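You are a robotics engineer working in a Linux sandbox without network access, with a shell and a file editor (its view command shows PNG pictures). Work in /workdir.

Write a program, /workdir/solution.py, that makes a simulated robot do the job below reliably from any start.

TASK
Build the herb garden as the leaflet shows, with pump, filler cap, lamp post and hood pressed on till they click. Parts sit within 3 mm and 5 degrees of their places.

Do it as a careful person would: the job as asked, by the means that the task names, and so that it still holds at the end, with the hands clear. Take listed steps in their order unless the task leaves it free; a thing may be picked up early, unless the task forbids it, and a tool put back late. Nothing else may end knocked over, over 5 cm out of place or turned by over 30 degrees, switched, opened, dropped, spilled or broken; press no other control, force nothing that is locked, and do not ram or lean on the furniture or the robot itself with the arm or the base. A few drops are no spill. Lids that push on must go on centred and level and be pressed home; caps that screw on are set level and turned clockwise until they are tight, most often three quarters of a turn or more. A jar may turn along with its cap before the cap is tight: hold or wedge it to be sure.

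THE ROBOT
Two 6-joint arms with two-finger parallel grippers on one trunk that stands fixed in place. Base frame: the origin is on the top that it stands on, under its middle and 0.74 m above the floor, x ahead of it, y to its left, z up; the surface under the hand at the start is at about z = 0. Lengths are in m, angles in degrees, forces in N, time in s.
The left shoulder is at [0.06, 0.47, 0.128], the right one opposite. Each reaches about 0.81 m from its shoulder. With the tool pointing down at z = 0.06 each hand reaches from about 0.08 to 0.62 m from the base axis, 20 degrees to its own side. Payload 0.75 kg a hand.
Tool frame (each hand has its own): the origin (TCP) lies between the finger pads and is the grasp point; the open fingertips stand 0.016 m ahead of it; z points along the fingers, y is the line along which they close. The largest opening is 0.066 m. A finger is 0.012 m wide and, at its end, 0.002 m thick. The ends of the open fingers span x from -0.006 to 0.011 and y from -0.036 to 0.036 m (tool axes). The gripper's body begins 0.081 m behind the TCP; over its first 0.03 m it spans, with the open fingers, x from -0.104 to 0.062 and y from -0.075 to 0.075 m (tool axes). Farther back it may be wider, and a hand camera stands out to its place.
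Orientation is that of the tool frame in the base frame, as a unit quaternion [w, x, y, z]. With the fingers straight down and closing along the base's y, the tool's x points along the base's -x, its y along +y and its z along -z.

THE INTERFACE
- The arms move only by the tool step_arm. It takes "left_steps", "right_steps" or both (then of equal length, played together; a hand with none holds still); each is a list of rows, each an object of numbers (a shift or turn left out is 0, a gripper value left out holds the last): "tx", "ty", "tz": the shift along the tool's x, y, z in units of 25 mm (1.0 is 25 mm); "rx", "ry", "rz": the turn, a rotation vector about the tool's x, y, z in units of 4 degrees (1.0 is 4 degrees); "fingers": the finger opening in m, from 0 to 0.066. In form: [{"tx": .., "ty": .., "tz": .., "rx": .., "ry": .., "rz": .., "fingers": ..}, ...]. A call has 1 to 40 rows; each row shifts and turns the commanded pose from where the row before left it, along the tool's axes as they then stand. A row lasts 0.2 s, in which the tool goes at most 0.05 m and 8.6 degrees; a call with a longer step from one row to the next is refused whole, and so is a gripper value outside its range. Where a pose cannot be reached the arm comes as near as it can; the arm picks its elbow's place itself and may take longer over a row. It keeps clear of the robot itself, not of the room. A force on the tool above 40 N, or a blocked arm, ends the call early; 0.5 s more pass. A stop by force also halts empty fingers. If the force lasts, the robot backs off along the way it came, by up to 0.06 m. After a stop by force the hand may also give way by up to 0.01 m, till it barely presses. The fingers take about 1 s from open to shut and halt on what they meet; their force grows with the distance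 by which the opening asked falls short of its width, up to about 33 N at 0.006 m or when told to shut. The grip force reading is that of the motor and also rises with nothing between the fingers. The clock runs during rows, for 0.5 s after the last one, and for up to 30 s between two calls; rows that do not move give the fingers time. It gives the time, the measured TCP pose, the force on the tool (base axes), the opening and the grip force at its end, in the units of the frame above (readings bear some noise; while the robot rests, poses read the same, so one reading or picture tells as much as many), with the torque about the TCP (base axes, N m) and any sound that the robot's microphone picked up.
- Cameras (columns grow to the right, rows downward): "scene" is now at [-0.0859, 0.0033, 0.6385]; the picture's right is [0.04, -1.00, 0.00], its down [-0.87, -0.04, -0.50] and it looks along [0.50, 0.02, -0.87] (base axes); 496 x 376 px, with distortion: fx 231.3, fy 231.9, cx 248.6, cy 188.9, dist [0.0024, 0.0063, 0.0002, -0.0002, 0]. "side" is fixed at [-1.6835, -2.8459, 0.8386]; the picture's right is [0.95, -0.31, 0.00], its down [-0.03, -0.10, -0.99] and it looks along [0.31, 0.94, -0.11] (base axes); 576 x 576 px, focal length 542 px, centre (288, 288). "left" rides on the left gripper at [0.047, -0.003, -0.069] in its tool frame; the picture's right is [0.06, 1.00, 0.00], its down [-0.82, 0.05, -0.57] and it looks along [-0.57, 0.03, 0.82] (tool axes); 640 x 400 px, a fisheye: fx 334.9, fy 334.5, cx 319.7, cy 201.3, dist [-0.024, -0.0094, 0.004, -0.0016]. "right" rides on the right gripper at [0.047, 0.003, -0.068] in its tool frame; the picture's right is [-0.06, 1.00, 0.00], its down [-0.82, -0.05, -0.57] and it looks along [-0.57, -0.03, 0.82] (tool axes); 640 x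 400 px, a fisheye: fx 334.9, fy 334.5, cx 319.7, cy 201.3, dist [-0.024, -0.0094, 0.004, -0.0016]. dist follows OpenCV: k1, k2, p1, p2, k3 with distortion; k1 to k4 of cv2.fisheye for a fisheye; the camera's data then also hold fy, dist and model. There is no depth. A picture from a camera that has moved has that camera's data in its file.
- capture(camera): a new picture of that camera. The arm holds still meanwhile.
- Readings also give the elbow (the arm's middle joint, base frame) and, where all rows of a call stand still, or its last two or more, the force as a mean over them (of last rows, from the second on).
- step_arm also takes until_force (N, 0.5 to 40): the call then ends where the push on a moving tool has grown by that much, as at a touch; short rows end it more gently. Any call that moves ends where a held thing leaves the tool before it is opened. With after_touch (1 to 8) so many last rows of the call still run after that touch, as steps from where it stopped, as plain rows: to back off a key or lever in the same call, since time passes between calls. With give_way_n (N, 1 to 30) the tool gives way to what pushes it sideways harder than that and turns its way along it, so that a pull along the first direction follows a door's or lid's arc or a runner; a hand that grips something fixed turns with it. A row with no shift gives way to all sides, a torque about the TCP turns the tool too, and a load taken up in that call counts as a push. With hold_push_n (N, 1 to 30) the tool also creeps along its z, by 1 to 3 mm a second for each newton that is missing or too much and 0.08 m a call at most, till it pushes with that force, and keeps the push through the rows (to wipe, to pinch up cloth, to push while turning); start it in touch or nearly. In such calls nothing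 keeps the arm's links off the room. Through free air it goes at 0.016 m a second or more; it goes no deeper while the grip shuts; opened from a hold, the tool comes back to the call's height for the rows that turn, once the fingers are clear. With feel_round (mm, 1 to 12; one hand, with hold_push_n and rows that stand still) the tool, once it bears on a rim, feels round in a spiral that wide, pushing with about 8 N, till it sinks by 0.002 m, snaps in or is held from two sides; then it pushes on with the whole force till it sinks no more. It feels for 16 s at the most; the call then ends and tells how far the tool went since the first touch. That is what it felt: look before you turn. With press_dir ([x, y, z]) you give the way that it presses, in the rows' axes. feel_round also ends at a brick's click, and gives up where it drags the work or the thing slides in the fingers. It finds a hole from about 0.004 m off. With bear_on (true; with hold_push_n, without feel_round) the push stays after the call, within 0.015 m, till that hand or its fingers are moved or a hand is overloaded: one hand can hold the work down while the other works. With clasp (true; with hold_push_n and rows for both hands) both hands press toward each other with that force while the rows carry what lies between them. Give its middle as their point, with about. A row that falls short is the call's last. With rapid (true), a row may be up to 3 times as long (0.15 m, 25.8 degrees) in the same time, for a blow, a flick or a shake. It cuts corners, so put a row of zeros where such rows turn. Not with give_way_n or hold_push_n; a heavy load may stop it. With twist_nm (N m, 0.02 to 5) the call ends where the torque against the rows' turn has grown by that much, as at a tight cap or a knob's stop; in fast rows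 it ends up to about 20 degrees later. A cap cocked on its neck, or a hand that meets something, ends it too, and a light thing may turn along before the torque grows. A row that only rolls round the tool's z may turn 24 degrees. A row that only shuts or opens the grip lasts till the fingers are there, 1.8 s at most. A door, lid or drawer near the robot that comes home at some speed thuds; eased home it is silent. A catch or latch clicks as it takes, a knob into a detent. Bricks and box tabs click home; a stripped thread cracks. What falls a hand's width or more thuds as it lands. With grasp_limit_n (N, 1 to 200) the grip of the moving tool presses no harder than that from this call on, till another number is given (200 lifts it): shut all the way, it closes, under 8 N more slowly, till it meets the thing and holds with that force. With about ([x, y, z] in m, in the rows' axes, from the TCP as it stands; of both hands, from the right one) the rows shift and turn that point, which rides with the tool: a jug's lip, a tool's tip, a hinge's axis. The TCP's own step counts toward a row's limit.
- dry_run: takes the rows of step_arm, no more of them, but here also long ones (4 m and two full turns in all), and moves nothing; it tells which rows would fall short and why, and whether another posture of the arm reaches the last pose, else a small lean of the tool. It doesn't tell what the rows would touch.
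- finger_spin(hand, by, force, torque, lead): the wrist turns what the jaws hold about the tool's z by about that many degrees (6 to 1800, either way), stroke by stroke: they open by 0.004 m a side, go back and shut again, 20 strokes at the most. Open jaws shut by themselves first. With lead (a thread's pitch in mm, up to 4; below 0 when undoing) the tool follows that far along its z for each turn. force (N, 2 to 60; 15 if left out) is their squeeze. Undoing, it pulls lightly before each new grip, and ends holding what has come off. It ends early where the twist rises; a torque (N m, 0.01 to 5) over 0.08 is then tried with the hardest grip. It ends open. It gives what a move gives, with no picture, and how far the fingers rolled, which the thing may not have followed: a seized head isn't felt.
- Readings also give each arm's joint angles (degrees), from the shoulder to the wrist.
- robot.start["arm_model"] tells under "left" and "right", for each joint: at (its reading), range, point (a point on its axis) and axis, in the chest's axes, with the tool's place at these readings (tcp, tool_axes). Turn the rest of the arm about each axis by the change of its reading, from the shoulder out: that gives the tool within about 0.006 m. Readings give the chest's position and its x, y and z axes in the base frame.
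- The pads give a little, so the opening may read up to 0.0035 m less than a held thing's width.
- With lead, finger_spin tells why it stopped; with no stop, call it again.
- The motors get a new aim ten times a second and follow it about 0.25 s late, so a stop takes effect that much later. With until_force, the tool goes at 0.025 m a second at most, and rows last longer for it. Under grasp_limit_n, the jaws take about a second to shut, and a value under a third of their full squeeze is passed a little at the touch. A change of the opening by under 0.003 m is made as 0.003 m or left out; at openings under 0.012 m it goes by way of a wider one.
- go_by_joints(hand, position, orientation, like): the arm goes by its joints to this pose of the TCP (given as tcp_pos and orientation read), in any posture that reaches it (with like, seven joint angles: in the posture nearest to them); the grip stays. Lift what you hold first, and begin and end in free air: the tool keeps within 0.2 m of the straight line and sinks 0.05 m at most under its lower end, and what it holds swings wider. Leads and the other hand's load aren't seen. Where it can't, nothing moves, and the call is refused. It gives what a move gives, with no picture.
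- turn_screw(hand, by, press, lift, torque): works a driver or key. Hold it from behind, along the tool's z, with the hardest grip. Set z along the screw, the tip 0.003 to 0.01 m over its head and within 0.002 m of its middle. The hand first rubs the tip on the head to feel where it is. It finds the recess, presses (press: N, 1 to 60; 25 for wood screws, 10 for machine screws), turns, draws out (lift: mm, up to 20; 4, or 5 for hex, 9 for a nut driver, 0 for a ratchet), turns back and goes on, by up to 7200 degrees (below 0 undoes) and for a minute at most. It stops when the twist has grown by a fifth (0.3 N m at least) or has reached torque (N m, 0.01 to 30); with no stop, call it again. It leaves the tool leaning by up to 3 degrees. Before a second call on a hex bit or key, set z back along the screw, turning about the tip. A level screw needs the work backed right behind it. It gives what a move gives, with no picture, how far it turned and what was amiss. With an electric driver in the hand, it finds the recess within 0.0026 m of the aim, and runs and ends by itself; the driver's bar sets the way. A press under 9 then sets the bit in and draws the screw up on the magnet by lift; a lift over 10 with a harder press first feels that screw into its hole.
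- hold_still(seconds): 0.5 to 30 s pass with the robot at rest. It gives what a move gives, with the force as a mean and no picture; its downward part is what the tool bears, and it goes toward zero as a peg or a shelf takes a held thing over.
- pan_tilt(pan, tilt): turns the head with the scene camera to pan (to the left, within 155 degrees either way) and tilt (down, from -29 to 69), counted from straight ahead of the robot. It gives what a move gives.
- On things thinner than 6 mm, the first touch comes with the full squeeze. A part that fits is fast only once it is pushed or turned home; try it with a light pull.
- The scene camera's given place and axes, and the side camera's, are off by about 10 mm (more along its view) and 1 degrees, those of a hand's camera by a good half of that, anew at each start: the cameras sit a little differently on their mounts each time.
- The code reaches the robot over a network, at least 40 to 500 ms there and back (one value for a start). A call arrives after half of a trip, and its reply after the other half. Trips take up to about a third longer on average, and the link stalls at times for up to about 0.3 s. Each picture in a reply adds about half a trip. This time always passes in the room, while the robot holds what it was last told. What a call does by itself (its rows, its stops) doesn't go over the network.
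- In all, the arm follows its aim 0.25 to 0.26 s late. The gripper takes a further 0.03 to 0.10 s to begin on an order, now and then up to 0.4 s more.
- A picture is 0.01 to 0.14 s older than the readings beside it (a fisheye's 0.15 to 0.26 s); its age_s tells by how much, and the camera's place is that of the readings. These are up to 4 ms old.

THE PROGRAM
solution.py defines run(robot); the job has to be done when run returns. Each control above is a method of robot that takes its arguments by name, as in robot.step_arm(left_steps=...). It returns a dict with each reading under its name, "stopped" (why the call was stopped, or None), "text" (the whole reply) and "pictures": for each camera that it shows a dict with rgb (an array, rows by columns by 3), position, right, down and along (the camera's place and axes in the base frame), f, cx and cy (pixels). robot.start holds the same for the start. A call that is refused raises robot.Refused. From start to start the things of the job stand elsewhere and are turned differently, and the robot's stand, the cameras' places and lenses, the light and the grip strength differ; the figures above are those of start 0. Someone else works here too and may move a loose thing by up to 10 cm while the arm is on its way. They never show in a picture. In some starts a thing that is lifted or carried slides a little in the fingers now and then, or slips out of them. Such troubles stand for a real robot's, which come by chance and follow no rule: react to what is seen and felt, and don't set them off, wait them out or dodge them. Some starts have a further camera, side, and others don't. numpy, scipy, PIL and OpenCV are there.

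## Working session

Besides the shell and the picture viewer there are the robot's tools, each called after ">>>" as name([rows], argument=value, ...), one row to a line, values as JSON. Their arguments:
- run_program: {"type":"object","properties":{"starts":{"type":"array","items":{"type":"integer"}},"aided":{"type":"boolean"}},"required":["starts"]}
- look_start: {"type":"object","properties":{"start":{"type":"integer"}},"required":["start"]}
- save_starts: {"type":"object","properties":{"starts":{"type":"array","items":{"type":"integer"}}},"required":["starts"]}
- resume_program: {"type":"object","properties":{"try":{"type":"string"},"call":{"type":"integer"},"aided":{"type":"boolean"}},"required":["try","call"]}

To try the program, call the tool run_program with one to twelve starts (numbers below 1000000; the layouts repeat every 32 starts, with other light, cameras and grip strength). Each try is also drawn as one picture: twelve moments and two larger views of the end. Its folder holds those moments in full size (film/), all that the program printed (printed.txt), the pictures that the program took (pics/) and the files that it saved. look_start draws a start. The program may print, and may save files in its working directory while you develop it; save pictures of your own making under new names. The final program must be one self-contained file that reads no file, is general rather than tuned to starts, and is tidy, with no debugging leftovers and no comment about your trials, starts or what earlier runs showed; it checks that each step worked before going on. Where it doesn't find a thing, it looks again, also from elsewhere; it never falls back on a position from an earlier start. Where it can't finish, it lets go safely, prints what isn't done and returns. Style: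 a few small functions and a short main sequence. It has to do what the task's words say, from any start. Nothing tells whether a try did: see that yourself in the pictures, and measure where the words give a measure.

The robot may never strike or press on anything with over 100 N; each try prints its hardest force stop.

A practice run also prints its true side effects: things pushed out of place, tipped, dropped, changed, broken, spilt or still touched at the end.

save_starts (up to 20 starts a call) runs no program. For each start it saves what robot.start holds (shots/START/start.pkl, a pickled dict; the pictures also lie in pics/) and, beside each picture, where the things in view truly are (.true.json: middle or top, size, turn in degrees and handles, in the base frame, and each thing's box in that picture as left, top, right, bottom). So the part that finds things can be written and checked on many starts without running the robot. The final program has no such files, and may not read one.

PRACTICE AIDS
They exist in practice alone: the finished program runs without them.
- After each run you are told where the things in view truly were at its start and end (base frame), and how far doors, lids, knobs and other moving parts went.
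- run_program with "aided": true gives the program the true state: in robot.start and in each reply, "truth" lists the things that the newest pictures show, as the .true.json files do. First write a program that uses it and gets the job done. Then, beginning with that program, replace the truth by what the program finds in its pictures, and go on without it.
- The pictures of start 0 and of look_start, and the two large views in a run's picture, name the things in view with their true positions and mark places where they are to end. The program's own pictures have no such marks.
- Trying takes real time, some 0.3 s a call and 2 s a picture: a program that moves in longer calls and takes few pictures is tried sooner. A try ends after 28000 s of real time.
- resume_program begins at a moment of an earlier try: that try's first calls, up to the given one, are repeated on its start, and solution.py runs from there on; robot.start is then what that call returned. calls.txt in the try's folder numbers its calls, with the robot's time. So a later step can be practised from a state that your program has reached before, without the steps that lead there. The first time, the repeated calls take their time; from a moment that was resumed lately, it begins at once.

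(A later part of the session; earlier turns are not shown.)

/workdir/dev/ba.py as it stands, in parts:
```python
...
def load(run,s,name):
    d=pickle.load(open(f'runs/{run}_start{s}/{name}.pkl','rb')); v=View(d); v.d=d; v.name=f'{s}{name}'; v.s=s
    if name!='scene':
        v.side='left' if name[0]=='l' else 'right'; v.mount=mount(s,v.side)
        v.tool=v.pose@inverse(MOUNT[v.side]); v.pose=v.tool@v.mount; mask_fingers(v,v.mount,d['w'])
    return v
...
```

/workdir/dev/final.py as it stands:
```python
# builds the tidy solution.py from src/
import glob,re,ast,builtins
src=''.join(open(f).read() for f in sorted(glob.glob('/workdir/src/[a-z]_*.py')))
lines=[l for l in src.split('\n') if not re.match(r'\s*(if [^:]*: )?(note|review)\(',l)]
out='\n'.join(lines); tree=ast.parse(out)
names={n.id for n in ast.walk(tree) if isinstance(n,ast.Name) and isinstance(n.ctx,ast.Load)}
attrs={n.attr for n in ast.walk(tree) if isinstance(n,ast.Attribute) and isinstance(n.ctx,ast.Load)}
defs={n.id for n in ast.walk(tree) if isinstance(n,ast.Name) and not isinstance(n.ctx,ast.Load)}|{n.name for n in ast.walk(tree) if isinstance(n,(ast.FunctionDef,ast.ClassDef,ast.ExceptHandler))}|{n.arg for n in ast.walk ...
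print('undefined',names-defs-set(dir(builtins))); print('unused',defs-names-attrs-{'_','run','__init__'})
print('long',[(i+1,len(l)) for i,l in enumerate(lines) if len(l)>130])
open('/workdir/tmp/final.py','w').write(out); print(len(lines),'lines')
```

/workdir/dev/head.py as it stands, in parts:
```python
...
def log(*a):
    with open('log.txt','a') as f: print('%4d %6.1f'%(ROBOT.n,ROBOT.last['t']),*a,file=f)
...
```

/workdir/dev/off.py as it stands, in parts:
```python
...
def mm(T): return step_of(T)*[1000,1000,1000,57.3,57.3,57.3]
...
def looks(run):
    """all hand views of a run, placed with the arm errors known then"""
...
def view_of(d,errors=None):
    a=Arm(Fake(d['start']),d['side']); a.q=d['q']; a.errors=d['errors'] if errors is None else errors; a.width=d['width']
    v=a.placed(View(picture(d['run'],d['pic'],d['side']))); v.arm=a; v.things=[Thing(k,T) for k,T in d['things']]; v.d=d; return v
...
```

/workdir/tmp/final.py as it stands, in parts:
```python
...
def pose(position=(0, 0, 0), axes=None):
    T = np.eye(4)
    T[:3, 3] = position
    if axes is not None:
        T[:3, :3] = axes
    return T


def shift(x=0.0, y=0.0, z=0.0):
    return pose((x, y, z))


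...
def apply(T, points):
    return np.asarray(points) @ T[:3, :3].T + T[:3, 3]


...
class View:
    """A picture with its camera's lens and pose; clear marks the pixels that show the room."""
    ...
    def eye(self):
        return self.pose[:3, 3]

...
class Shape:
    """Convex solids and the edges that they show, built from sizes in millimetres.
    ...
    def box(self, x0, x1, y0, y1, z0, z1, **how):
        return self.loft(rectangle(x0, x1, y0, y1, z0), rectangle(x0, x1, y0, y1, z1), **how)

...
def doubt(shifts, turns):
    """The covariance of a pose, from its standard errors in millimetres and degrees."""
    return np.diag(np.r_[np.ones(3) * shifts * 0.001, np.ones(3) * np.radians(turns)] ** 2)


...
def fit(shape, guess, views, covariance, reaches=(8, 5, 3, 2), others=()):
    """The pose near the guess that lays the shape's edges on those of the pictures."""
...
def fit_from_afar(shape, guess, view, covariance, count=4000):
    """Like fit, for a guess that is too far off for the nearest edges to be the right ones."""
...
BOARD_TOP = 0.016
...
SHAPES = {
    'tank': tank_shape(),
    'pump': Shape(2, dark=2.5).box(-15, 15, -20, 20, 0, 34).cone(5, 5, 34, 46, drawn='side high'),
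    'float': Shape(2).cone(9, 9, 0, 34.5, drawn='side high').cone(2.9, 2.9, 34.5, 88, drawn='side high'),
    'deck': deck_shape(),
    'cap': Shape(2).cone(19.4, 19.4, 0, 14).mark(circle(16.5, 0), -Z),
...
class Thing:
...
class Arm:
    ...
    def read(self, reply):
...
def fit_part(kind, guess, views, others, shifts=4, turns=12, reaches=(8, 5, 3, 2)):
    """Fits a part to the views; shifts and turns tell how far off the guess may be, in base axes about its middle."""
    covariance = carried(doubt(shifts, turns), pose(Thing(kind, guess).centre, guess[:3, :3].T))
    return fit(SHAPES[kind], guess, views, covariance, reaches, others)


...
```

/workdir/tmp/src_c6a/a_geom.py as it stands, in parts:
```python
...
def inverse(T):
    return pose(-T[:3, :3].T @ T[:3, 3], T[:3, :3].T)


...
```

View /workdir/tmp/b.png

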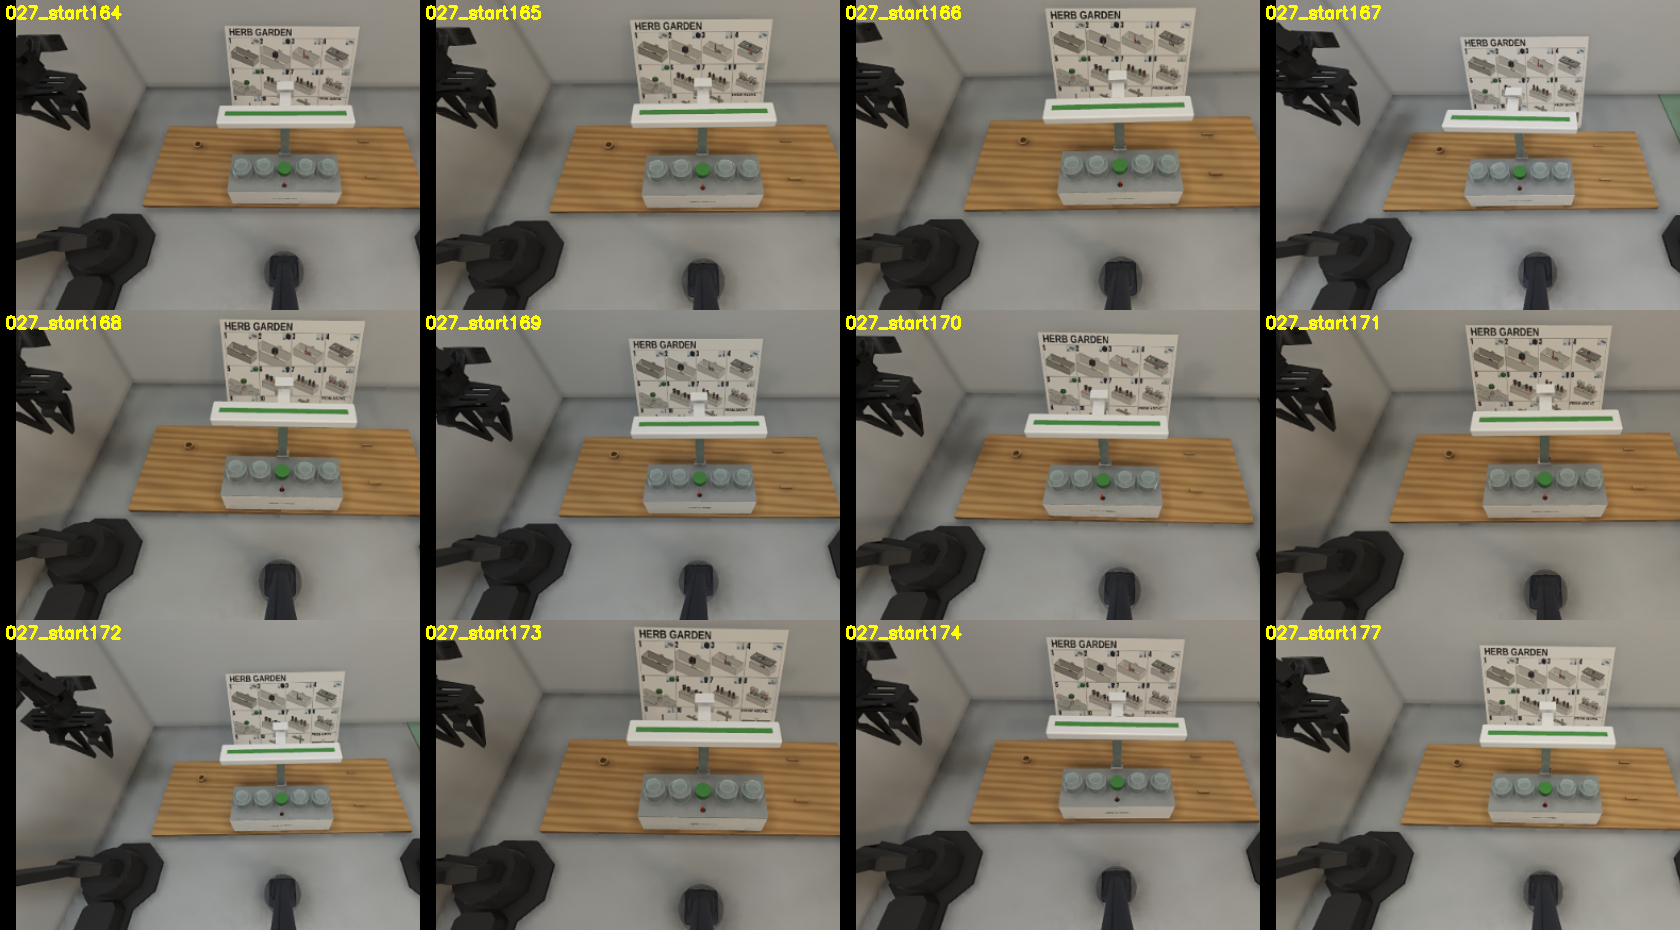

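```bash
cd /workdir; cat dev/z4.py | head -30; cat > dev/z6.py <<'EOF'
import sys,glob,pickle,numpy as np
for pat in sys.argv[1:]:
  for d in sorted(glob.glob('/workdir/runs/'+pat)):
    f=open(d+'/views.pkl','rb'); last={}
    try:
        while True:
            v=pickle.load(f)
            for t in v['truth'] or []:
                if t['name'] in('lamp hood','lamp post','pot deck'): last[t['name']]=(v['n'],t)
    except EOFError: pass
    print(d[-12:],*['| %s n%d %s yaw %s tilt %s'%(k[-4:],n,(np.array(t['centre'])*1000).round().astype(int),t['yaw'],t['tilt']) for k,(n,t) in sorted(last.items())])
EOF
python dev/z6.py '024_*' '025_*' '027_*'; grep -n "===== post" runs/027_start167/log.txt | cut -c1-100; awk '/===== post/{f=1} f' runs/027_start167/log.txt | cut -c1-170 | grep -v "stock\|cand"
```

```text
exec(open('/workdir/dev/off.py').read())
A={}
for run in sorted(glob.glob('/workdir/runs/'+sys.argv[1])):
    if 'DONE' not in open(run+'/log.txt').read(): continue
    L=looks(run.split('/')[-1]); s=int(run.split('start')[1])
    first=L[min(L)]['truth']; f=[t for d in L.values() for t in d['truth'] or [] if t['name']=='level float'][0]['centre']; tank=np.array([f[0]-0.155,f[1]-0.300])
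    last={}
    for n in sorted(L):
        for t in L[n]['truth'] or []:
            c=np.array(t['centre']); r=c[:2]-tank
            if t['name'] in('pot deck','filler cap','lamp post','lamp hood','level float','water pump'): last[t['name'],0]=t
            elif abs(r[0])<.01 and c[2]>.07 and min(abs(r[1]*1000-h) for h in HOLES)<10: last[t['name'],min(HOLES,key=lambda h:abs(r[1]*1000-h))]=t
    deck=last['pot deck',0]
    for (k,h),t in last.items():
        r=(np.array(t['centre'][:2])-tank)*1000-[0,h]; rd=(np.array(t['centre'][:2])-deck['centre'][:2])*1000-[0,h]
        A.setdefault(k,[]).append([*r,*rd,t['tilt'],t['centre'][2]*1000,s,h])
for k,a in A.items():
    a=np.array(a); m=np.median(a[:,:2],0)
    print(k,len(a),'median',m,'sd',a[:,:2].std(0),'max from tank %.2f'%np.hypot(*(a[:,:2]-m*(k not in('net pot','seed plug','seedling dome'))).T).max(),'max from deck %.2f'%np.hypot(*a[:,2:4].T).max(),'tilt max',a[:,4].max(),'z',a[:,5].min(),a[:,5].max())
    if k in('net pot','seed plug','seedling dome'): print('   sorted tank',np.sort(np.hypot(*a[:,:2].T))[-8:],'deck',np.sort(np.hypot(*a[:,2:4].T))[-8:],'tilts',np.sort(a[:,4])[-6:])
print(first[0])
for k in('net pot','seed plug','seedling dome'):
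    a=np.array(A[k]); print(k,[(int(r[6]),int(r[7]),round(r[0]),round(r[1]),'deck',round(r[2]),round(r[3])) for r in a if np.hypot(*r[:2])>2.1])
024_start128 | deck n726 [256  -2 100] yaw -90.0 tilt 0
024_start129 | deck n594 [257   0 100] yaw -90.0 tilt 0
024_start130 | deck n651 [257  -2 100] yaw -90.0 tilt 0
024_start131 | deck n622 [256   0 100] yaw -90.0 tilt 0
024_start132 | deck n625 [255   0 100] yaw -90.0 tilt 0
024_start133 | deck n610 [256  -1 100] yaw -90.0 tilt 0
024_start134 | deck n626 [255   0 100] yaw -90.0 tilt 0
024_start135 | deck n627 [256  50 100] yaw -90.0 tilt 0
024_start136 | deck n832 [256  -1 100] yaw -90.0 tilt 0
024_start137 | deck n594 [255  -1 100] yaw -90.0 tilt 0
024_start138 | deck n626 [256  49 100] yaw -90.0 tilt 0
024_start139 | deck n586 [255   0 100] yaw -90.0 tilt 0
025_start140 | deck n597 [256   0 100] yaw -90.0 tilt 0
025_start141 | deck n622 [257  -1 100] yaw -90.0 tilt 0
025_start142 | deck n622 [256   0 100] yaw -90.0 tilt 0
025_start143 | deck n569 [256   0 100] yaw -90.0 tilt 0
025_start144 | deck n585 [255  -2 100] yaw -90.0 tilt 0
025_start145 | deck n556 [255  -2 100] yaw -90.0 tilt 0
025_start146 | deck n654 [256  -2 100] yaw -90.0 tilt 0
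025_start147 | deck n587 [255   0 100] yaw -90.0 tilt 0
025_start148 | deck n559 [256  -1 100] yaw -90.0 tilt 0
025_start149 | deck n582 [254  -1 100] yaw -90.0 tilt 0
025_start150 | deck n535 [256  -1 100] yaw -90.0 tilt 0
025_start151 | deck n604 [256   0 100] yaw -90.0 tilt 0
027_start164 | deck n583 [256   0 100] yaw -90.0 tilt 0
027_start165 | deck n624 [257   0 100] yaw -90.0 tilt 0
027_start166 | deck n561 [256  -1 100] yaw -90.0 tilt 0
027_start167 | deck n758 [257  49 100] yaw -90.0 tilt 0
027_start168 | deck n662 [256   0 100] yaw -90.0 tilt 0
027_start169 | deck n546 [257  -1 100] yaw -90.0 tilt 0
027_start170 | deck n584 [257  49 100] yaw -90.0 tilt 0
027_start171 | deck n600 [256  -1 100] yaw -90.0 tilt 0
027_start172 | deck n583 [257  -2 100] yaw -90.0 tilt 0
027_start173 | deck n650 [255  -1 100] yaw -90.0 tilt 0
027_start174 | deck n595 [257  -3 100] yaw -90.0 tilt 0
027_start177 | deck n611 [256  -2 100] yaw -90.0 tilt 0
450: 617 1415.8 ===== post 0 drop 0.0 from [ 330.83 -212.34   29.88] tilt 89.9 right 2.45 leans 35.0
 617 1415.8 ===== post 0 drop 0.0 from [ 330.83 -212.34   29.88] tilt 89.9 right 2.45 leans 35.0 55.08
 620 1423.1 see post 0.98 185 [-0.36  0.47 -0.31]
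 625 1431.9 lower 11.3 [-0.42 -0.38 11.08] [ 0.9 -0.5  1.2] None
 626 1433.8 lower 0.0 [-0.77 -0.43 -0.37] [0.5 1.  0.7] None
 627 1435.4 gripped 23.2 24.0 [-0.91 -0.73 -0.6 ]
 630 1444.4 load post 0.85 172 [ 0.39 -0.17 -2.64  0.8   0.41 -0.25]
 630 1444.4 base tank 0.8 55 [ 1.82  0.38  0.07 -0.    0.01  0.14]
 633 1450.0 above [ 0.16  0.64 28.87]
 634 1450.0 load post 0.88 168 [ 1.53  0.14 -1.19  0.23 -0.09 -0.26]
 634 1450.0 base tank 0.88 24 [ 0.98 -0.    0.07  0.    0.    0.01]
 635 1452.1 above [ 0.39 -0.33 31.56]
 636 1454.0 lower 9.71 [-0.4   0.07 14.44] [-0.1  1.3  6. ] None
 637 1455.8 lower 4.85 [-0.9  -1.6  14.26] [0.7 6.6 5.2] None
 639 1457.7 load post 0.79 167 [ 1.25  0.09 -0.94  0.03 -0.31 -0.27]
 639 1457.7 base tank 0.89 28 [-1.82 -0.03 -0.03  0.   -0.01 -0.06]
 642 1463.1 above [ 0.   -0.29 30.79]
 643 1463.1 load post 0.87 168 [-0.06  0.   -0.03  0.13 -0.64 -0.12]
 643 1463.1 base tank 0.96 26 [-0.66  0.01  0.03  0.   -0.01 -0.01]
 644 1465.2 above [-0.22  0.34 28.82]
 645 1467.0 lower 5.91 [-0.62 -0.36  8.64] [0.3 8.1 1.5] None
 646 1468.9 lower 0.0 [ 0.51 -0.35  0.74] [0.1 0.1 2.4] None
 647 1470.7 lower 8.87 [ 0.31  0.01 12.72] [-0.8  0.9  3.7] None
 648 1472.8 lower 0.0 [0.89 0.32 8.43] [-2.   3.3  9.8] None
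 649 1474.2 press 6.0 [ 0.58 -0.35  8.63] [ 0.1 -4.5  6.8] None 0
 650 1475.7 press 12.0 [ 0.97 -0.81  8.35] [ 0.2 -1.1 14.6] None 0
 651 1477.2    >> step_arm {} heard: snap
 651 1477.2 press 18.0 [-0.11 -0.23  7.17] [ 2.   3.  18.6] None 1
 655 1482.7 see post 0.87 217 [-0.49  1.08  0.52]
 655 1482.7 off seat post 1.19 0.52 2.59 True
 655 1482.7 CHECKPOINT s16
 655 1482.7 ===== hood 0 drop 0.0 from [ 332.05 -304.83   29.04] tilt 1.17 right 2.55 leans 37.54 38.13
 656 1485.1 route 0.01 4
 660 1506.9 post top 0.83 72 [-0.34  1.68 -1.37 -0.   -0.   -0.38]
 663 1514.9 see hood 0.83 255 [-0.3   0.21  2.72]
 667 1522.3 lower 11.54 [-1.23  0.03 10.29] [-0.4  0.4  1.3] None
 668 1524.1 lower 0.0 [-0.64  0.22 -0.59] [0.6 0.8 0.1] None
 669 1525.8 gripped 49.3 50.0 [-0.87 -0.56 -2.16]
 670 1528.2    >> step_arm {} stopped in row 8 (right hand): the held thing left the tool; the commanded pose is now the measured one
 670 1528.2 TROUBLE the hood did not come along
 686 1558.7 garden deck 0.9 216 [-1.24  1.06 -0.7  -0.01  0.03 -0.09]
 686 1558.7 look_for hood 6 []
 698 1585.7 garden deck 0.89 542 [ 0.07  0.07  0.13 -0.04 -0.08  0.1 ]
 698 1585.7 look_for dome 6 []
 712 1622.8 garden deck 0.78 544 [ 0.49 -1.34  0.58  0.01  0.02 -0.06]
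 712 1622.8 look_for dome 6 []
 712 1622.8 off seat dome 0.55 -0.07 0.24 False
 712 1622.8 CHECKPOINT s12
 712 1622.8 off seat dome 1.14 -0.42 0.31 False
 712 1622.8 CHECKPOINT s13
 712 1622.8 off seat dome 2.01 -0.73 0.95 False
 712 1622.8 CHECKPOINT s14
 712 1622.8 off seat dome 0.44 0.11 0.71 False
 712 1622.8 CHECKPOINT s15
 712 1622.8 ===== hood 0 drop 0.0 from [ 334.56 -304.78   29.86] tilt 0.5 right 2.39 leans 37.59 38.09
 715 1634.9 post top 0.81 72 [ 1.01  0.09 -0.58 -0.   -0.   -1.1 ]
 718 1642.7 see hood 0.89 243 [-0.13 -0.36 -0.63]
 722 1650.1 lower 11.3 [-1.06  0.38 11.05] [ 0.7 -0.7  1. ] None
 723 1651.9 lower 0.0 [-0.89  0.43  0.23] [ 3.  -0.2  6.9] None
 724 1653.4 gripped 49.6 50.0 [-0.84 -1.05 -0.2 ]
 727 1665.0 load hood 0.87 205 [ 0.07  0.04  1.11 -0.32 -2.05  0.11]
 730 1670.7 above [-1.68  0.53 16.32]
 731 1670.7 load hood 0.89 205 [ 0.    0.01 -0.01  0.    0.03  0.02]
 732 1672.7 above [-0.39 -0.2  15.64]
 733 1674.6 lower 5.82 [-0.09 -0.5  10.9 ] [1.9 4.  2.5] None
 734 1676.4 lower 0.0 [-0.21 -0.1   0.23] [2.  4.8 1.8] None
 735 1676.4 load hood 0.87 205 [ 0.02  0.    0.01  0.   -0.02 -0.01]
 735 1676.4 entered 0.24
 736 1678.8 lower 0.0 [1.46 0.04 2.1 ] [0.2 0.6 4.5] None
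 739 1682.8 see hood 0.85 238 [-1.22 -0.87 -0.59]
 739 1682.8 off seat hood 1.49 3.41 2.37 False
 743 1696.4 see hood 0.83 212 [0.63 1.05 1.93]
 751 1711.0 lower 0.0 [-0.74  0.69  2.65] [ 2.7 -5.4  5. ] None
 752 1712.5 press 6.8 [-1.42  1.59  1.66] [-1.1 -0.4  7.6] None 0
 753 1714.0 press 13.6 [-1.39  1.57  1.36] [ 2.3 -3.7 21.4] None 0
 754 1715.4    >> step_arm {} heard: snap
 754 1715.4 press 20.4 [-0.96  1.66  0.46] [ 3.7 -4.9 29.7] None 1
 758 1721.8 see hood 0.8 216 [-0.04  0.11 -1.43]
 758 1721.8 off seat hood 0.71 3.91 1.51 True
 758 1721.8 CHECKPOINT s17
 758 1721.8 DONE
 759 1727.4 cpu 134
```

```bash
cd /workdir; cat dev/off.py | head -50; cat dev/x5.py; ls runs/027_start167/film; python - <<'EOF'
import cv2
a=cv2.imread('/workdir/runs/027_start167/film.png'); print(a.shape); cv2.imwrite('/workdir/tmp/a.png',cv2.resize(a[600:,:],None,fx=1.3,fy=1.3,interpolation=cv2.INTER_CUBIC))
EOF
```

```text
import pickle,glob,sys,time,copy,json
for _f in sorted(glob.glob('/workdir/src/[a-z]_*.py')): exec(compile(open(_f).read(),_f,'exec'))
np.set_printoptions(precision=2,suppress=True,linewidth=220)
class Fake:
    def __init__(s,n): s.start=pickle.load(open(f'/workdir/shots/{n%32}/start.pkl','rb'))
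def mm(T): return step_of(T)*[1000,1000,1000,57.3,57.3,57.3]
def draw(view,things,scale=1.0,label='',crop=None,gamma=0.75,others=()):
    im=(np.clip(view.image/255,0,1)**gamma*255).astype(np.uint8)[:,:,::-1]; im=cv2.resize(im,None,fx=scale,fy=scale,interpolation=cv2.INTER_CUBIC); U=np.zeros((0,2))
    for t in things:
        P=apply(t.pose,edges_in_sight(t.shape,t.pose,view,[o for o in others if o is not t])[0]); u=(view.project(P)+.5)*scale-.5
        if not len(U): U=u
        for x in u: im[max(0,int(round(x[1]))):int(round(x[1]))+1+(scale>1.4),max(0,int(round(x[0]))):int(round(x[0]))+1+(scale>1.4)]=(255,0,255)
    if crop:
        c=U.mean(0).astype(int) if len(U) else np.array([0,0]); im=cv2.copyMakeBorder(im,crop,crop,crop,crop,0)[c[1]+crop//2:c[1]+crop//2+crop,c[0]+crop//2:c[0]+crop//2+crop]
    im=im[::-1,::-1].copy() if view.fisheye else im.copy()
    cv2.putText(im,label,(5,18),0,0.55,(0,255,255),2); return im
def sheet(ims,cols,out='/workdir/tmp/a.png'):
    h=max(i.shape[0] for i in ims); w=max(i.shape[1] for i in ims); ims=[cv2.copyMakeBorder(i,0,h-i.shape[0],0,w-i.shape[1],0) for i in ims]
    while len(ims)%cols: ims.append(ims[0]*0)
    cv2.imwrite(out,np.vstack([np.hstack(ims[i:i+cols]) for i in range(0,len(ims),cols)]))
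from PIL import Image
def picture(run,n,cam):
    d=json.load(open(f'{run}/pics/{n:03d}_{cam}.json')); d['rgb']=np.array(Image.open(f'{run}/pics/{n:03d}_{cam}.png').convert('RGB')); return d
def looks(run):
    """all hand views of a run, placed with the arm errors known then"""
    run=glob.glob(f'/workdir/runs/{run}*')[0]; s=int(run.split('start')[1]); out={}
    with open(run+'/views.pkl','rb') as f:
        while True:
            try: d=pickle.load(f)
            except EOFError: break
            d['run']=run; d['start']=s; out[d['n']]=d
    for side in ('left','right'):
        files=[int(f.split('/')[-1].split('_')[0]) for f in glob.glob(f'{run}/pics/*_{side}.png')]; files=sorted(k for k in files if k); mine=[d for d in out.values() if d['side']==side]
        for d,k in zip(mine[::-1],files[::-1]): d['pic']=k
    return out
def view_of(d,errors=None):
    a=Arm(Fake(d['start']),d['side']); a.q=d['q']; a.errors=d['errors'] if errors is None else errors; a.width=d['width']
    v=a.placed(View(picture(d['run'],d['pic'],d['side']))); v.arm=a; v.things=[Thing(k,T) for k,T in d['things']]; v.d=d; return v
def load_ck(path,old=False):
    Grip.__new__.__defaults__=(0,)
    class U(pickle.Unpickler):
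        def persistent_load(s,p): return None if p=='robot' else globals()[p[1]] if p[0]=='c' else SHAPES[p[1]]
    return U(open(glob.glob('/workdir/runs/'+path)[0],'rb')).load()[1]
def note(*a): pass
def review(b,seat):
    for p in b.loose(seat.kind):
        o=off_seat(b,seat,p)
        if o[0]<0.03: note('off seat',p.kind,o[0]*1000,o[1]*1000,o[2],p.clicked)
def say_parts(b):
    for p in b.loose(): log('   part',p.kind,p.middle*1000,'tilt %.0f'%angle(p.pose[:3,2],Z),'yaw %.0f'%heading(p.pose[:3,0]))
    log('MISSING',b.missing())
_next_step=next_step
def next_step(b,seat):
    _next_step(b,seat)
    if seat not in open_seats(b): checkpoint('s%d'%SEATS.index(seat))
def go(b):
    try:
        build(b); log('GAVE UP '+open_seats(b)[0].kind if open_seats(b) else 'DONE')
    except Exception: log(traceback.format_exc())
    ROBOT.cap+=60
    try: stand_back(b)
    except Exception: log(traceback.format_exc())
    log('cpu %.0f'%time.process_time())
def fresh(robot):
    global ROBOT,BENCH
    ROBOT=Logged(robot); BENCH=b=Bench(ROBOT)
    try: b.survey()
    except Exception: return log(traceback.format_exc())
    say_parts(b); checkpoint('s-1'); go(b)
def resumed(robot,run,i):
    global ROBOT,BENCH
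    ROBOT=Logged(robot); b,=restore('/workdir/runs/%s/ck_s%d.pkl'%(run,i))
    for a in b.arms: a.read(robot.start)
    ROBOT.cap=ROBOT.n+45*(17-i)+60
    go(b)
run=fresh
00_0s.png
01_46s.png
02_94s.png
03_183s.png
04_288s.png
05_404s.png
06_623s.png
07_812s.png
08_1004s.png
09_1240s.png
10_1449s.png
11_1728s.png
(1000, 1280, 3)
```

View /workdir/tmp/a.png

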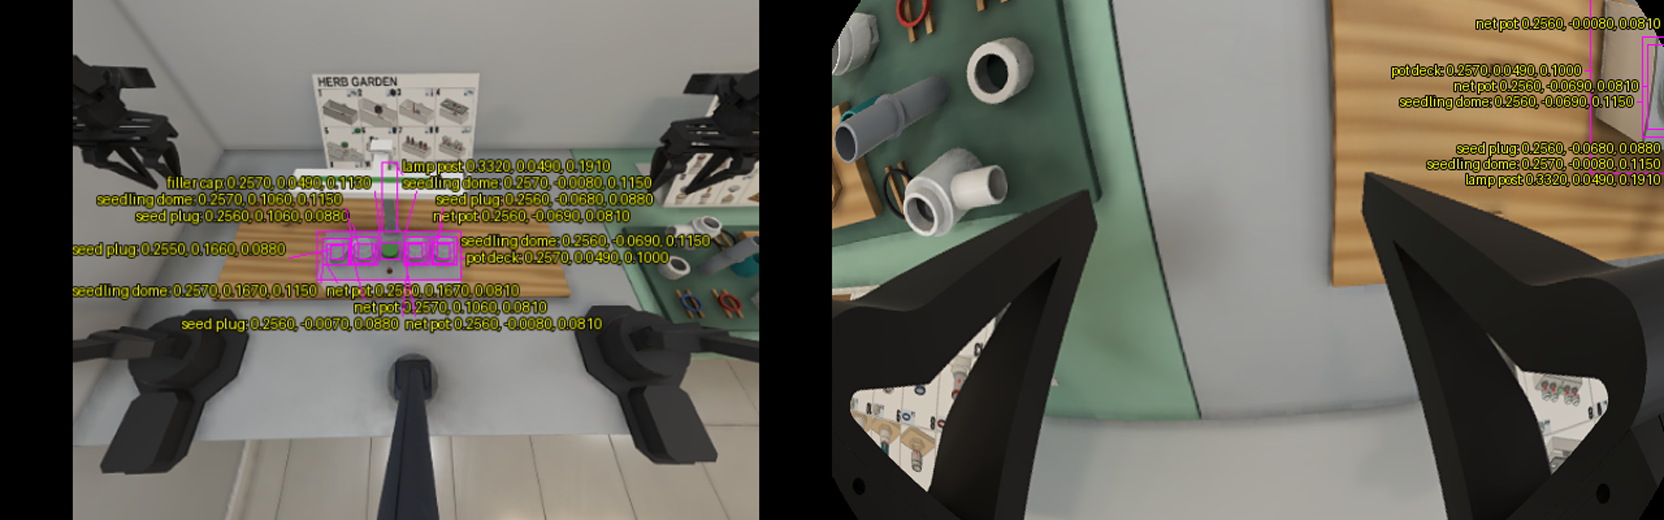

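```bash
cd /workdir; cat > dev/z7.py <<'EOF'
exec(open('/workdir/dev/off.py').read())
# hood pose at the end relative to the tank: from the last hand view and from the final film picture
for pat in sys.argv[1:]:
  for run in sorted(glob.glob('/workdir/runs/'+pat)):
    s=int(run.split('start')[1]); name=run.split('/')[-1]; out=name+' '
    nominal=shift(.076,0,.285)
    try:
        L=looks(name); d=L[max(L)]; v=view_of(d); T={t.kind:t for t in v.things}
        f=fit_part('hood',T['hood'].pose,[v],[],(3,3,1.5),(2,2,4),(12,8,5,3,2))
        rel=inverse(T['tank'].pose@nominal)@f.pose; c=Thing('hood',np.eye(4)).centre
        out+='hand: mid %s turn %s post %s | '%((apply(rel,c)-c)*1000,mm(rel)[3:],mm(inverse(T['tank'].pose@shift(.076,0,.05))@T['post'].pose)[[0,1,5]])
    except Exception as e: pass
    j=sorted(glob.glob(run+'/pics/0*_scene.json'))[-1]; p=json.load(open(j)); p['rgb']=np.array(Image.open(sorted(glob.glob(run+'/film/11_*'))[0]).convert('RGB'))
    v=View(p); tank=shift(.2557,-.001+(.05 if s%32 in(7,10) else 0),BOARD_TOP)
    whole=Shape(3).box(-62,62,-155,155,0,79)
    f=fit_from_afar(whole,tank,v,doubt(10,1)); f=fit(whole,f.pose,[v],doubt(3,.5),(3,2,2)); v.pose=tank@inverse(f.pose)@v.pose
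    g=fit_from_afar(SHAPES['hood'],tank@nominal,v,doubt([4,4,1],[.5,.5,2.5])); rel=inverse(tank@nominal)@g.pose
    print(out+'scene: yaw %.1f share %.2f %.2f'%(mm(rel)[5],f.share,g.share))
EOF
python dev/z7.py '024_*' '025_*' '026_*' '027_*' 2>&1 | cut -c1-200
```

```text
024_start128 hand: mid [-0.92  1.92  3.1 ] turn [ 0.53 -0.12 -0.34] post [ 0.02  1.27 -0.06] | scene: yaw 4.1 share 0.63 0.50
024_start129 hand: mid [ 0.11 -2.32  1.72] turn [-0.11 -1.87 -0.3 ] post [ 0.66  1.16 -0.1 ] | scene: yaw -2.4 share 0.63 0.28
024_start130 hand: mid [-1.57  2.48  1.84] turn [ 0.66 -1.07 -0.01] post [-0.24  1.47 -0.14] | scene: yaw 9.9 share 0.58 0.39
024_start131 hand: mid [0.41 1.4  1.2 ] turn [ 0.82  0.28 -0.18] post [0.59 1.64 0.  ] | scene: yaw 16.1 share 0.69 0.27
024_start132 hand: mid [ 0.45 -1.58  1.83] turn [-0.75  0.53  0.4 ] post [0.46 1.06 0.  ] | scene: yaw 5.8 share 0.66 0.51
024_start133 hand: mid [ 0.63 -3.    1.87] turn [-1.09 -0.43  0.98] post [0.76 0.97 0.1 ] | scene: yaw -11.1 share 0.61 0.29
024_start134 hand: mid [-0.26  2.13  1.76] turn [ 0.32 -0.57 -0.14] post [ 1.05  1.32 -0.15] | scene: yaw 5.7 share 0.72 0.41
024_start135 hand: mid [-0.9  -0.01  1.4 ] turn [0.79 1.41 0.04] post [-0.43  0.73  0.17] | scene: yaw -0.7 share 0.70 0.25
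024_start136 hand: mid [-0.46 -3.56  2.77] turn [-0.69 -1.78  0.55] post [-0.2   0.74  0.04] | scene: yaw 0.5 share 0.67 0.30
024_start137 hand: mid [0.16 1.11 1.07] turn [0.11 0.03 0.58] post [ 0.33  1.88 -0.04] | scene: yaw 2.8 share 0.65 0.58
024_start138 hand: mid [-1.67 -2.14 -0.23] turn [-0.   -2.27  0.41] post [ 0.19  0.82 -0.05] | scene: yaw 1.5 share 0.60 0.31
024_start139 hand: mid [-0.66 -4.22  3.5 ] turn [-0.85 -2.65  0.56] post [-0.18  0.82 -0.06] | scene: yaw 2.5 share 0.73 0.43
025_start140 hand: mid [-0.94 -2.71  1.81] turn [-0.08 -2.    0.65] post [-0.64  1.2   0.02] | scene: yaw -3.9 share 0.63 0.31
025_start141 hand: mid [-0.9  -3.08  0.95] turn [-0.3  -1.49 -0.03] post [-0.27  0.69 -0.11] | scene: yaw 6.1 share 0.67 0.37
025_start142 hand: mid [ 1.4  -3.6   1.45] turn [-0.59 -0.23  1.02] post [1.67 0.5  0.15] | scene: yaw 4.7 share 0.65 0.51
025_start143 hand: mid [-2.54  0.45 -1.19] turn [ 0.89 -2.85 -0.16] post [0.32 1.06 0.13] | scene: yaw 2.6 share 0.61 0.49
025_start144 hand: mid [-0.97 -1.57  2.5 ] turn [-0.9  -1.03  0.73] post [-0.54  2.4   0.12] | scene: yaw 1.6 share 0.69 0.57
025_start145 hand: mid [ 157.47 -415.03 -284.08] turn [  0.48   1.76 -92.96] post [-113.82 -286.61   -2.3 ] | scene: yaw -1.3 share 0.55 0.31
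025_start146 hand: mid [-0.91 -3.7   2.66] turn [-0.41 -3.73  0.31] post [0.09 1.05 0.04] | scene: yaw -0.1 share 0.63 0.49
025_start147 hand: mid [ 0.33 -2.08  1.35] turn [-1.    0.26  0.8 ] post [0.62 0.89 0.02] | scene: yaw 3.6 share 0.66 0.56
025_start148 hand: mid [-0.95 -3.08  2.25] turn [-0.2  -3.51  0.23] post [-0.2   1.55  0.19] | scene: yaw 6.6 share 0.74 0.42
025_start149 hand: mid [ 0.67 -1.54  1.95] turn [-0.34 -1.22 -0.01] post [ 1.16  1.73 -0.1 ] | scene: yaw 3.2 share 0.61 0.46
025_start150 hand: mid [-1.66  1.75  1.54] turn [ 0.11 -0.29  0.33] post [-0.11  1.27  0.05] | scene: yaw 0.0 share 0.59 0.32
025_start151 hand: mid [-0.33 -3.62  2.65] turn [-0.8  -3.89  0.68] post [0.1  1.49 0.07] | scene: yaw -11.3 share 0.57 0.29
026_start152 scene: yaw 9.5 share 0.73 0.49
026_start153 scene: yaw -0.8 share 0.64 0.29
026_start154 scene: yaw -6.2 share 0.70 0.28
026_start155 scene: yaw 7.2 share 0.59 0.58
026_start156 scene: yaw 0.6 share 0.63 0.29
026_start157 scene: yaw 2.7 share 0.72 0.47
026_start158 scene: yaw 3.7 share 0.64 0.50
026_start159 scene: yaw 15.7 share 0.61 0.34
026_start160 scene: yaw 5.8 share 0.61 0.48
026_start161 scene: yaw 5.5 share 0.62 0.55
026_start162 scene: yaw 2.7 share 0.60 0.59
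026_start163 scene: yaw -0.4 share 0.70 0.31
027_start164 hand: mid [-0.41 -2.74  2.61] turn [-0.55 -0.84  0.2 ] post [ 0.47  1.17 -0.16] | scene: yaw 2.6 share 0.63 0.50
027_start165 hand: mid [ 0.12 -3.05  2.66] turn [-0.13 -3.35  0.11] post [ 0.6   0.89 -0.09] | scene: yaw 6.5 share 0.72 0.44
027_start166 hand: mid [-0.92 -3.31  2.5 ] turn [-0.7  -1.13  0.31] post [-0.23  0.93  0.21] | scene: yaw -7.4 share 0.78 0.32
027_start167 hand: mid [0.04 3.56 1.96] turn [ 1.27  0.8  -2.37] post [ 0.67  1.77 -1.48] | scene: yaw 5.5 share 0.71 0.27
027_start168 hand: mid [-1.56  1.99  1.3 ] turn [ 0.57  0.32 -0.18] post [-1.28  1.53 -0.  ] | scene: yaw -3.1 share 0.70 0.27
027_start169 hand: mid [-0.99  1.14  2.12] turn [ 0.31 -0.79  0.25] post [-0.68  1.14 -0.18] | scene: yaw 2.6 share 0.69 0.34
027_start170 hand: mid [-1.34  2.5   2.6 ] turn [ 0.92 -1.24 -0.31] post [-0.52  1.32  0.01] | scene: yaw -13.3 share 0.55 0.34
027_start171 hand: mid [ 0.82 -1.31  5.46] turn [-0.91 -4.86  0.56] post [-0.1   1.45  0.04] | scene: yaw -12.5 share 0.62 0.27
027_start172 hand: mid [-0.32 -3.18  1.56] turn [-1.   -2.6   0.57] post [ 0.45  0.82 -0.03] | scene: yaw 4.3 share 0.67 0.36
027_start173 hand: mid [-1.71  1.58  1.68] turn [ 0.26 -0.9  -0.14] post [-0.95  1.61 -0.06] | scene: yaw -2.6 share 0.70 0.27
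027_start174 hand: mid [-0.38 -1.99  1.56] turn [-0.24 -1.62 -1.04] post [ 0.43  1.39 -0.63] | scene: yaw 3.4 share 0.72 0.47
027_start177 hand: mid [0.46 1.86 1.22] turn [ 0.31  0.67 -0.2 ] post [0.64 1.45 0.11] | scene: yaw 2.7 share 0.59 0.51
```

```bash
cd /workdir; cat > dev/z8.py <<'EOF'
import re,glob,numpy as np,sys
np.set_printoptions(precision=2,suppress=True,linewidth=200)
true={164:91,165:91,166:90,167:88,168:90,171:90,172:90,173:90,177:90}
for d in sorted(glob.glob('/workdir/runs/02[457]_*')):
    L=open(d+'/log.txt').read().split('===== post')
    if len(L)<2: continue
    t=L[-1].split('===== hood')[0]; lean=float(t.split('\n')[0].split()[-1])
    v=np.array([np.array(m.split(),float) for m in re.findall(r'load post [\d.]+ \d+ \[([^\]]*)\]',t)])
    b=np.array([np.array(m.split(),float) for m in re.findall(r'base tank [\d.]+ \d+ \[([^\]]*)\]',t)])
    off=re.findall(r'off seat post (.*)',t); s=v.sum(0); a=np.radians(lean)
    print(d[-12:],len(v),'lean %.0f'%lean,'sum',s,'yaw %.2f tilt %.2f'%(s[3]*np.sin(a)-s[5]*np.cos(a),s[3]*np.cos(a)+s[5]*np.sin(a)),'base',b.sum(0)[[0,1,5]],off[-1:],true.get(int(d[-3:]),''))
EOF
python dev/z8.py
```

```text
024_start128 2 lean 70 sum [-3.68 -0.1  -1.86  0.06  1.23  0.07] yaw 0.03 tilt 0.09 base [-0.94  1.68  0.11] ['0.12 -0.52 1.34 True'] 
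024_start129 2 lean 55 sum [-1.24 -0.44 -0.71  0.23  0.62  0.29] yaw 0.02 tilt 0.37 base [0.47 0.56 0.09] ['0.65 0.41 2.69 True'] 
024_start130 4 lean 70 sum [-1.96 -0.13 -1.67 -0.76 -0.26 -0.01] yaw -0.71 tilt -0.27 base [0.04 1.31 0.05] ['0.33 -0.06 0.73 True'] 
024_start131 4 lean 70 sum [-1.99  0.15 -2.09  0.76  0.21 -0.26] yaw 0.80 tilt 0.01 base [ 0.72 -0.45  0.08] ['0.66 -0.0 0.56 True'] 
024_start132 2 lean 70 sum [-0.17 -0.23 -2.46 -0.86  0.75  0.21] yaw -0.88 tilt -0.09 base [0.79 0.06 0.09] ['0.48 -0.0 0.44 True'] 
024_start133 2 lean 62 sum [-1.95  0.18 -1.74  0.31  0.86 -0.26] yaw 0.40 tilt -0.09 base [0.76 0.07 0.01] ['0.79 -0.33 0.4 True'] 
024_start134 8 lean 70 sum [-0.53 -0.18 -1.23 -0.71 -1.74 -0.26] yaw -0.58 tilt -0.49 base [ 0.74  1.32 -0.39] ['0.99 0.0 0.66 True'] 
024_start135 2 lean 62 sum [-1.81 -0.22 -1.02 -0.62  0.69  0.05] yaw -0.57 tilt -0.24 base [0.7  0.32 0.05] ['0.6 0.34 0.15 True'] 
024_start136 2 lean 55 sum [-2.25 -0.11  0.81 -0.4   0.75  0.06] yaw -0.36 tilt -0.18 base [ 2.02  2.16 -0.05] ['0.71 0.49 0.7 True'] 
024_start137 2 lean 70 sum [-0.67 -0.23 -1.9  -0.24  0.7   0.07] yaw -0.25 tilt -0.02 base [ 0.99  0.96 -0.09] ['0.77 -0.35 0.43 True'] 
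024_start138 2 lean 62 sum [-1.33 -0.37 -1.22 -0.64  0.86  0.37] yaw -0.74 tilt 0.03 base [ 1.44  0.91 -0.12] ['0.23 0.77 1.52 True'] 
024_start139 2 lean 62 sum [-3.72  0.33  0.09  0.64  0.88 -0.34] yaw 0.72 tilt -0.00 base [1.82 0.71 0.05] ['1.23 -0.01 0.98 True'] 
025_start140 2 lean 70 sum [-3.54 -0.52 -0.93 -1.38  1.35  0.64] yaw -1.52 tilt 0.13 base [0.38 0.42 0.13] ['0.62 -0.32 0.66 True'] 
025_start141 4 lean 70 sum [-0.11 -0.24 -2.6  -0.67  0.78  0.42] yaw -0.77 tilt 0.17 base [-0.13  1.19  0.15] ['0.14 0.6 1.19 True'] 
025_start142 2 lean 70 sum [-1.92 -0.28 -2.13 -1.12  1.16  0.38] yaw -1.18 tilt -0.02 base [-0.41  0.45  0.1 ] ['0.69 -0.55 0.81 True'] 
025_start143 2 lean 70 sum [-1.14 -0.13 -2.32 -0.25  0.49  0.44] yaw -0.38 tilt 0.33 base [ 1.27 -0.53 -0.48] ['0.48 -0.44 0.76 True'] 
025_start144 2 lean 70 sum [-4.47 -0.25  0.08 -1.01  1.31  0.44] yaw -1.10 tilt 0.07 base [2.42 1.23 0.31] ['0.89 -0.35 0.69 True'] 
025_start146 2 lean 55 sum [ 1.48  0.06 -3.51  0.36  0.38 -0.31] yaw 0.47 tilt -0.05 base [1.18 0.76 0.18] ['0.87 0.69 0.25 True'] 
025_start147 2 lean 70 sum [-2.52  0.23 -2.01  0.23  1.   -0.07] yaw 0.24 tilt 0.01 base [1.22 0.56 0.25] ['0.78 -0.0 0.62 True'] 
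025_start148 2 lean 62 sum [-0.46  0.11 -1.49  0.65  0.41 -0.19] yaw 0.66 tilt 0.14 base [0.65 1.9  0.23] ['0.44 -0.04 0.35 True'] 
025_start149 2 lean 70 sum [-4.31 -0.12  0.61 -0.45  1.14  0.12] yaw -0.46 tilt -0.04 base [-0.14  0.5   0.17] ['1.09 -0.17 0.28 True'] 
025_start150 2 lean 62 sum [-1.73  0.23 -1.29  0.31  0.72 -0.29] yaw 0.41 tilt -0.11 base [1.08 0.51 0.12] ['0.16 -0.31 0.53 True'] 
025_start151 2 lean 62 sum [-2.69  0.24 -1.3   0.21  1.07 -0.3 ] yaw 0.33 tilt -0.17 base [ 0.82 -0.29 -0.03] ['0.56 -0.0 0.76 True'] 
027_start164 2 lean 62 sum [-2.99  0.07 -0.42  0.6   0.75 -0.11] yaw 0.58 tilt 0.18 base [0.82 0.27 0.07] ['0.81 0.65 0.9 True'] 91
027_start165 2 lean 62 sum [-0.4   0.   -2.51  0.77  0.75 -0.23] yaw 0.79 tilt 0.16 base [-0.63  0.51  0.08] ['0.52 -0.11 0.56 True'] 91
027_start166 2 lean 62 sum [-2.69  0.1  -0.72  0.39  0.83 -0.22] yaw 0.45 tilt -0.01 base [ 1.01 -0.08  0.  ] ['0.68 0.42 0.35 True'] 90
027_start167 4 lean 55 sum [ 3.11  0.06 -4.8   1.19 -0.63 -0.9 ] yaw 1.49 tilt -0.06 base [0.32 0.36 0.08] ['1.19 0.52 2.59 True'] 88
027_start168 2 lean 62 sum [-3.35 -0.05 -0.35 -0.23  0.95  0.28] yaw -0.33 tilt 0.14 base [ 0.11 -0.55 -0.05] ['1.3 0.63 1.91 True'] 90
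027_start169 2 lean 70 sum [-3.02 -0.25 -1.   -0.41  0.93  0.06] yaw -0.41 tilt -0.08 base [ 0.12  1.05 -0.03] ['0.12 -0.13 1.0 True'] 
027_start170 4 lean 62 sum [-0.8   0.21 -2.19  0.41  0.7  -0.14] yaw 0.43 tilt 0.07 base [0.38 0.   0.02] ['0.32 -0.21 0.25 True'] 
027_start171 2 lean 70 sum [-1.51 -0.2  -1.92 -0.46  0.8  -0.15] yaw -0.38 tilt -0.30 base [0.43 0.27 0.07] ['0.52 -0.19 0.19 True'] 90
027_start172 2 lean 70 sum [-1.99 -0.33 -1.97 -0.95  1.27  0.52] yaw -1.07 tilt 0.17 base [-0.66  0.8   0.2 ] ['0.22 -0.64 2.61 True'] 90
027_start173 2 lean 70 sum [-1.84 -0.34 -1.11 -0.83  0.94  0.15] yaw -0.83 tilt -0.14 base [1.64 0.41 0.01] ['0.29 -0.68 1.34 True'] 90
027_start174 4 lean 55 sum [ 1.22  0.13 -2.83  1.28 -2.66 -1.31] yaw 1.80 tilt -0.35 base [ 0.93 -0.22 -0.03] ['0.66 0.5 1.67 True'] 
027_start177 2 lean 70 sum [-0.21  0.08 -2.68  0.77  0.67 -0.14] yaw 0.77 tilt 0.13 base [ 0.5  -0.18 -0.34] ['0.36 0.49 0.39 True'] 90
```

```bash
cd /workdir; python dev/final.py; cp tmp/final.py solution.py; diff tmp/solution_026.py solution.py; cp solution.py tmp/solution_028.py
```

```text
undefined set()
unused {None}
long []
1910 lines
1399c1399
<             raise Trouble('the %s arm was stopped on its way' % arm.side)
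---
>             raise Trouble('the %s arm did not arrive (%s)' % (arm.side, arm.stopped))
```

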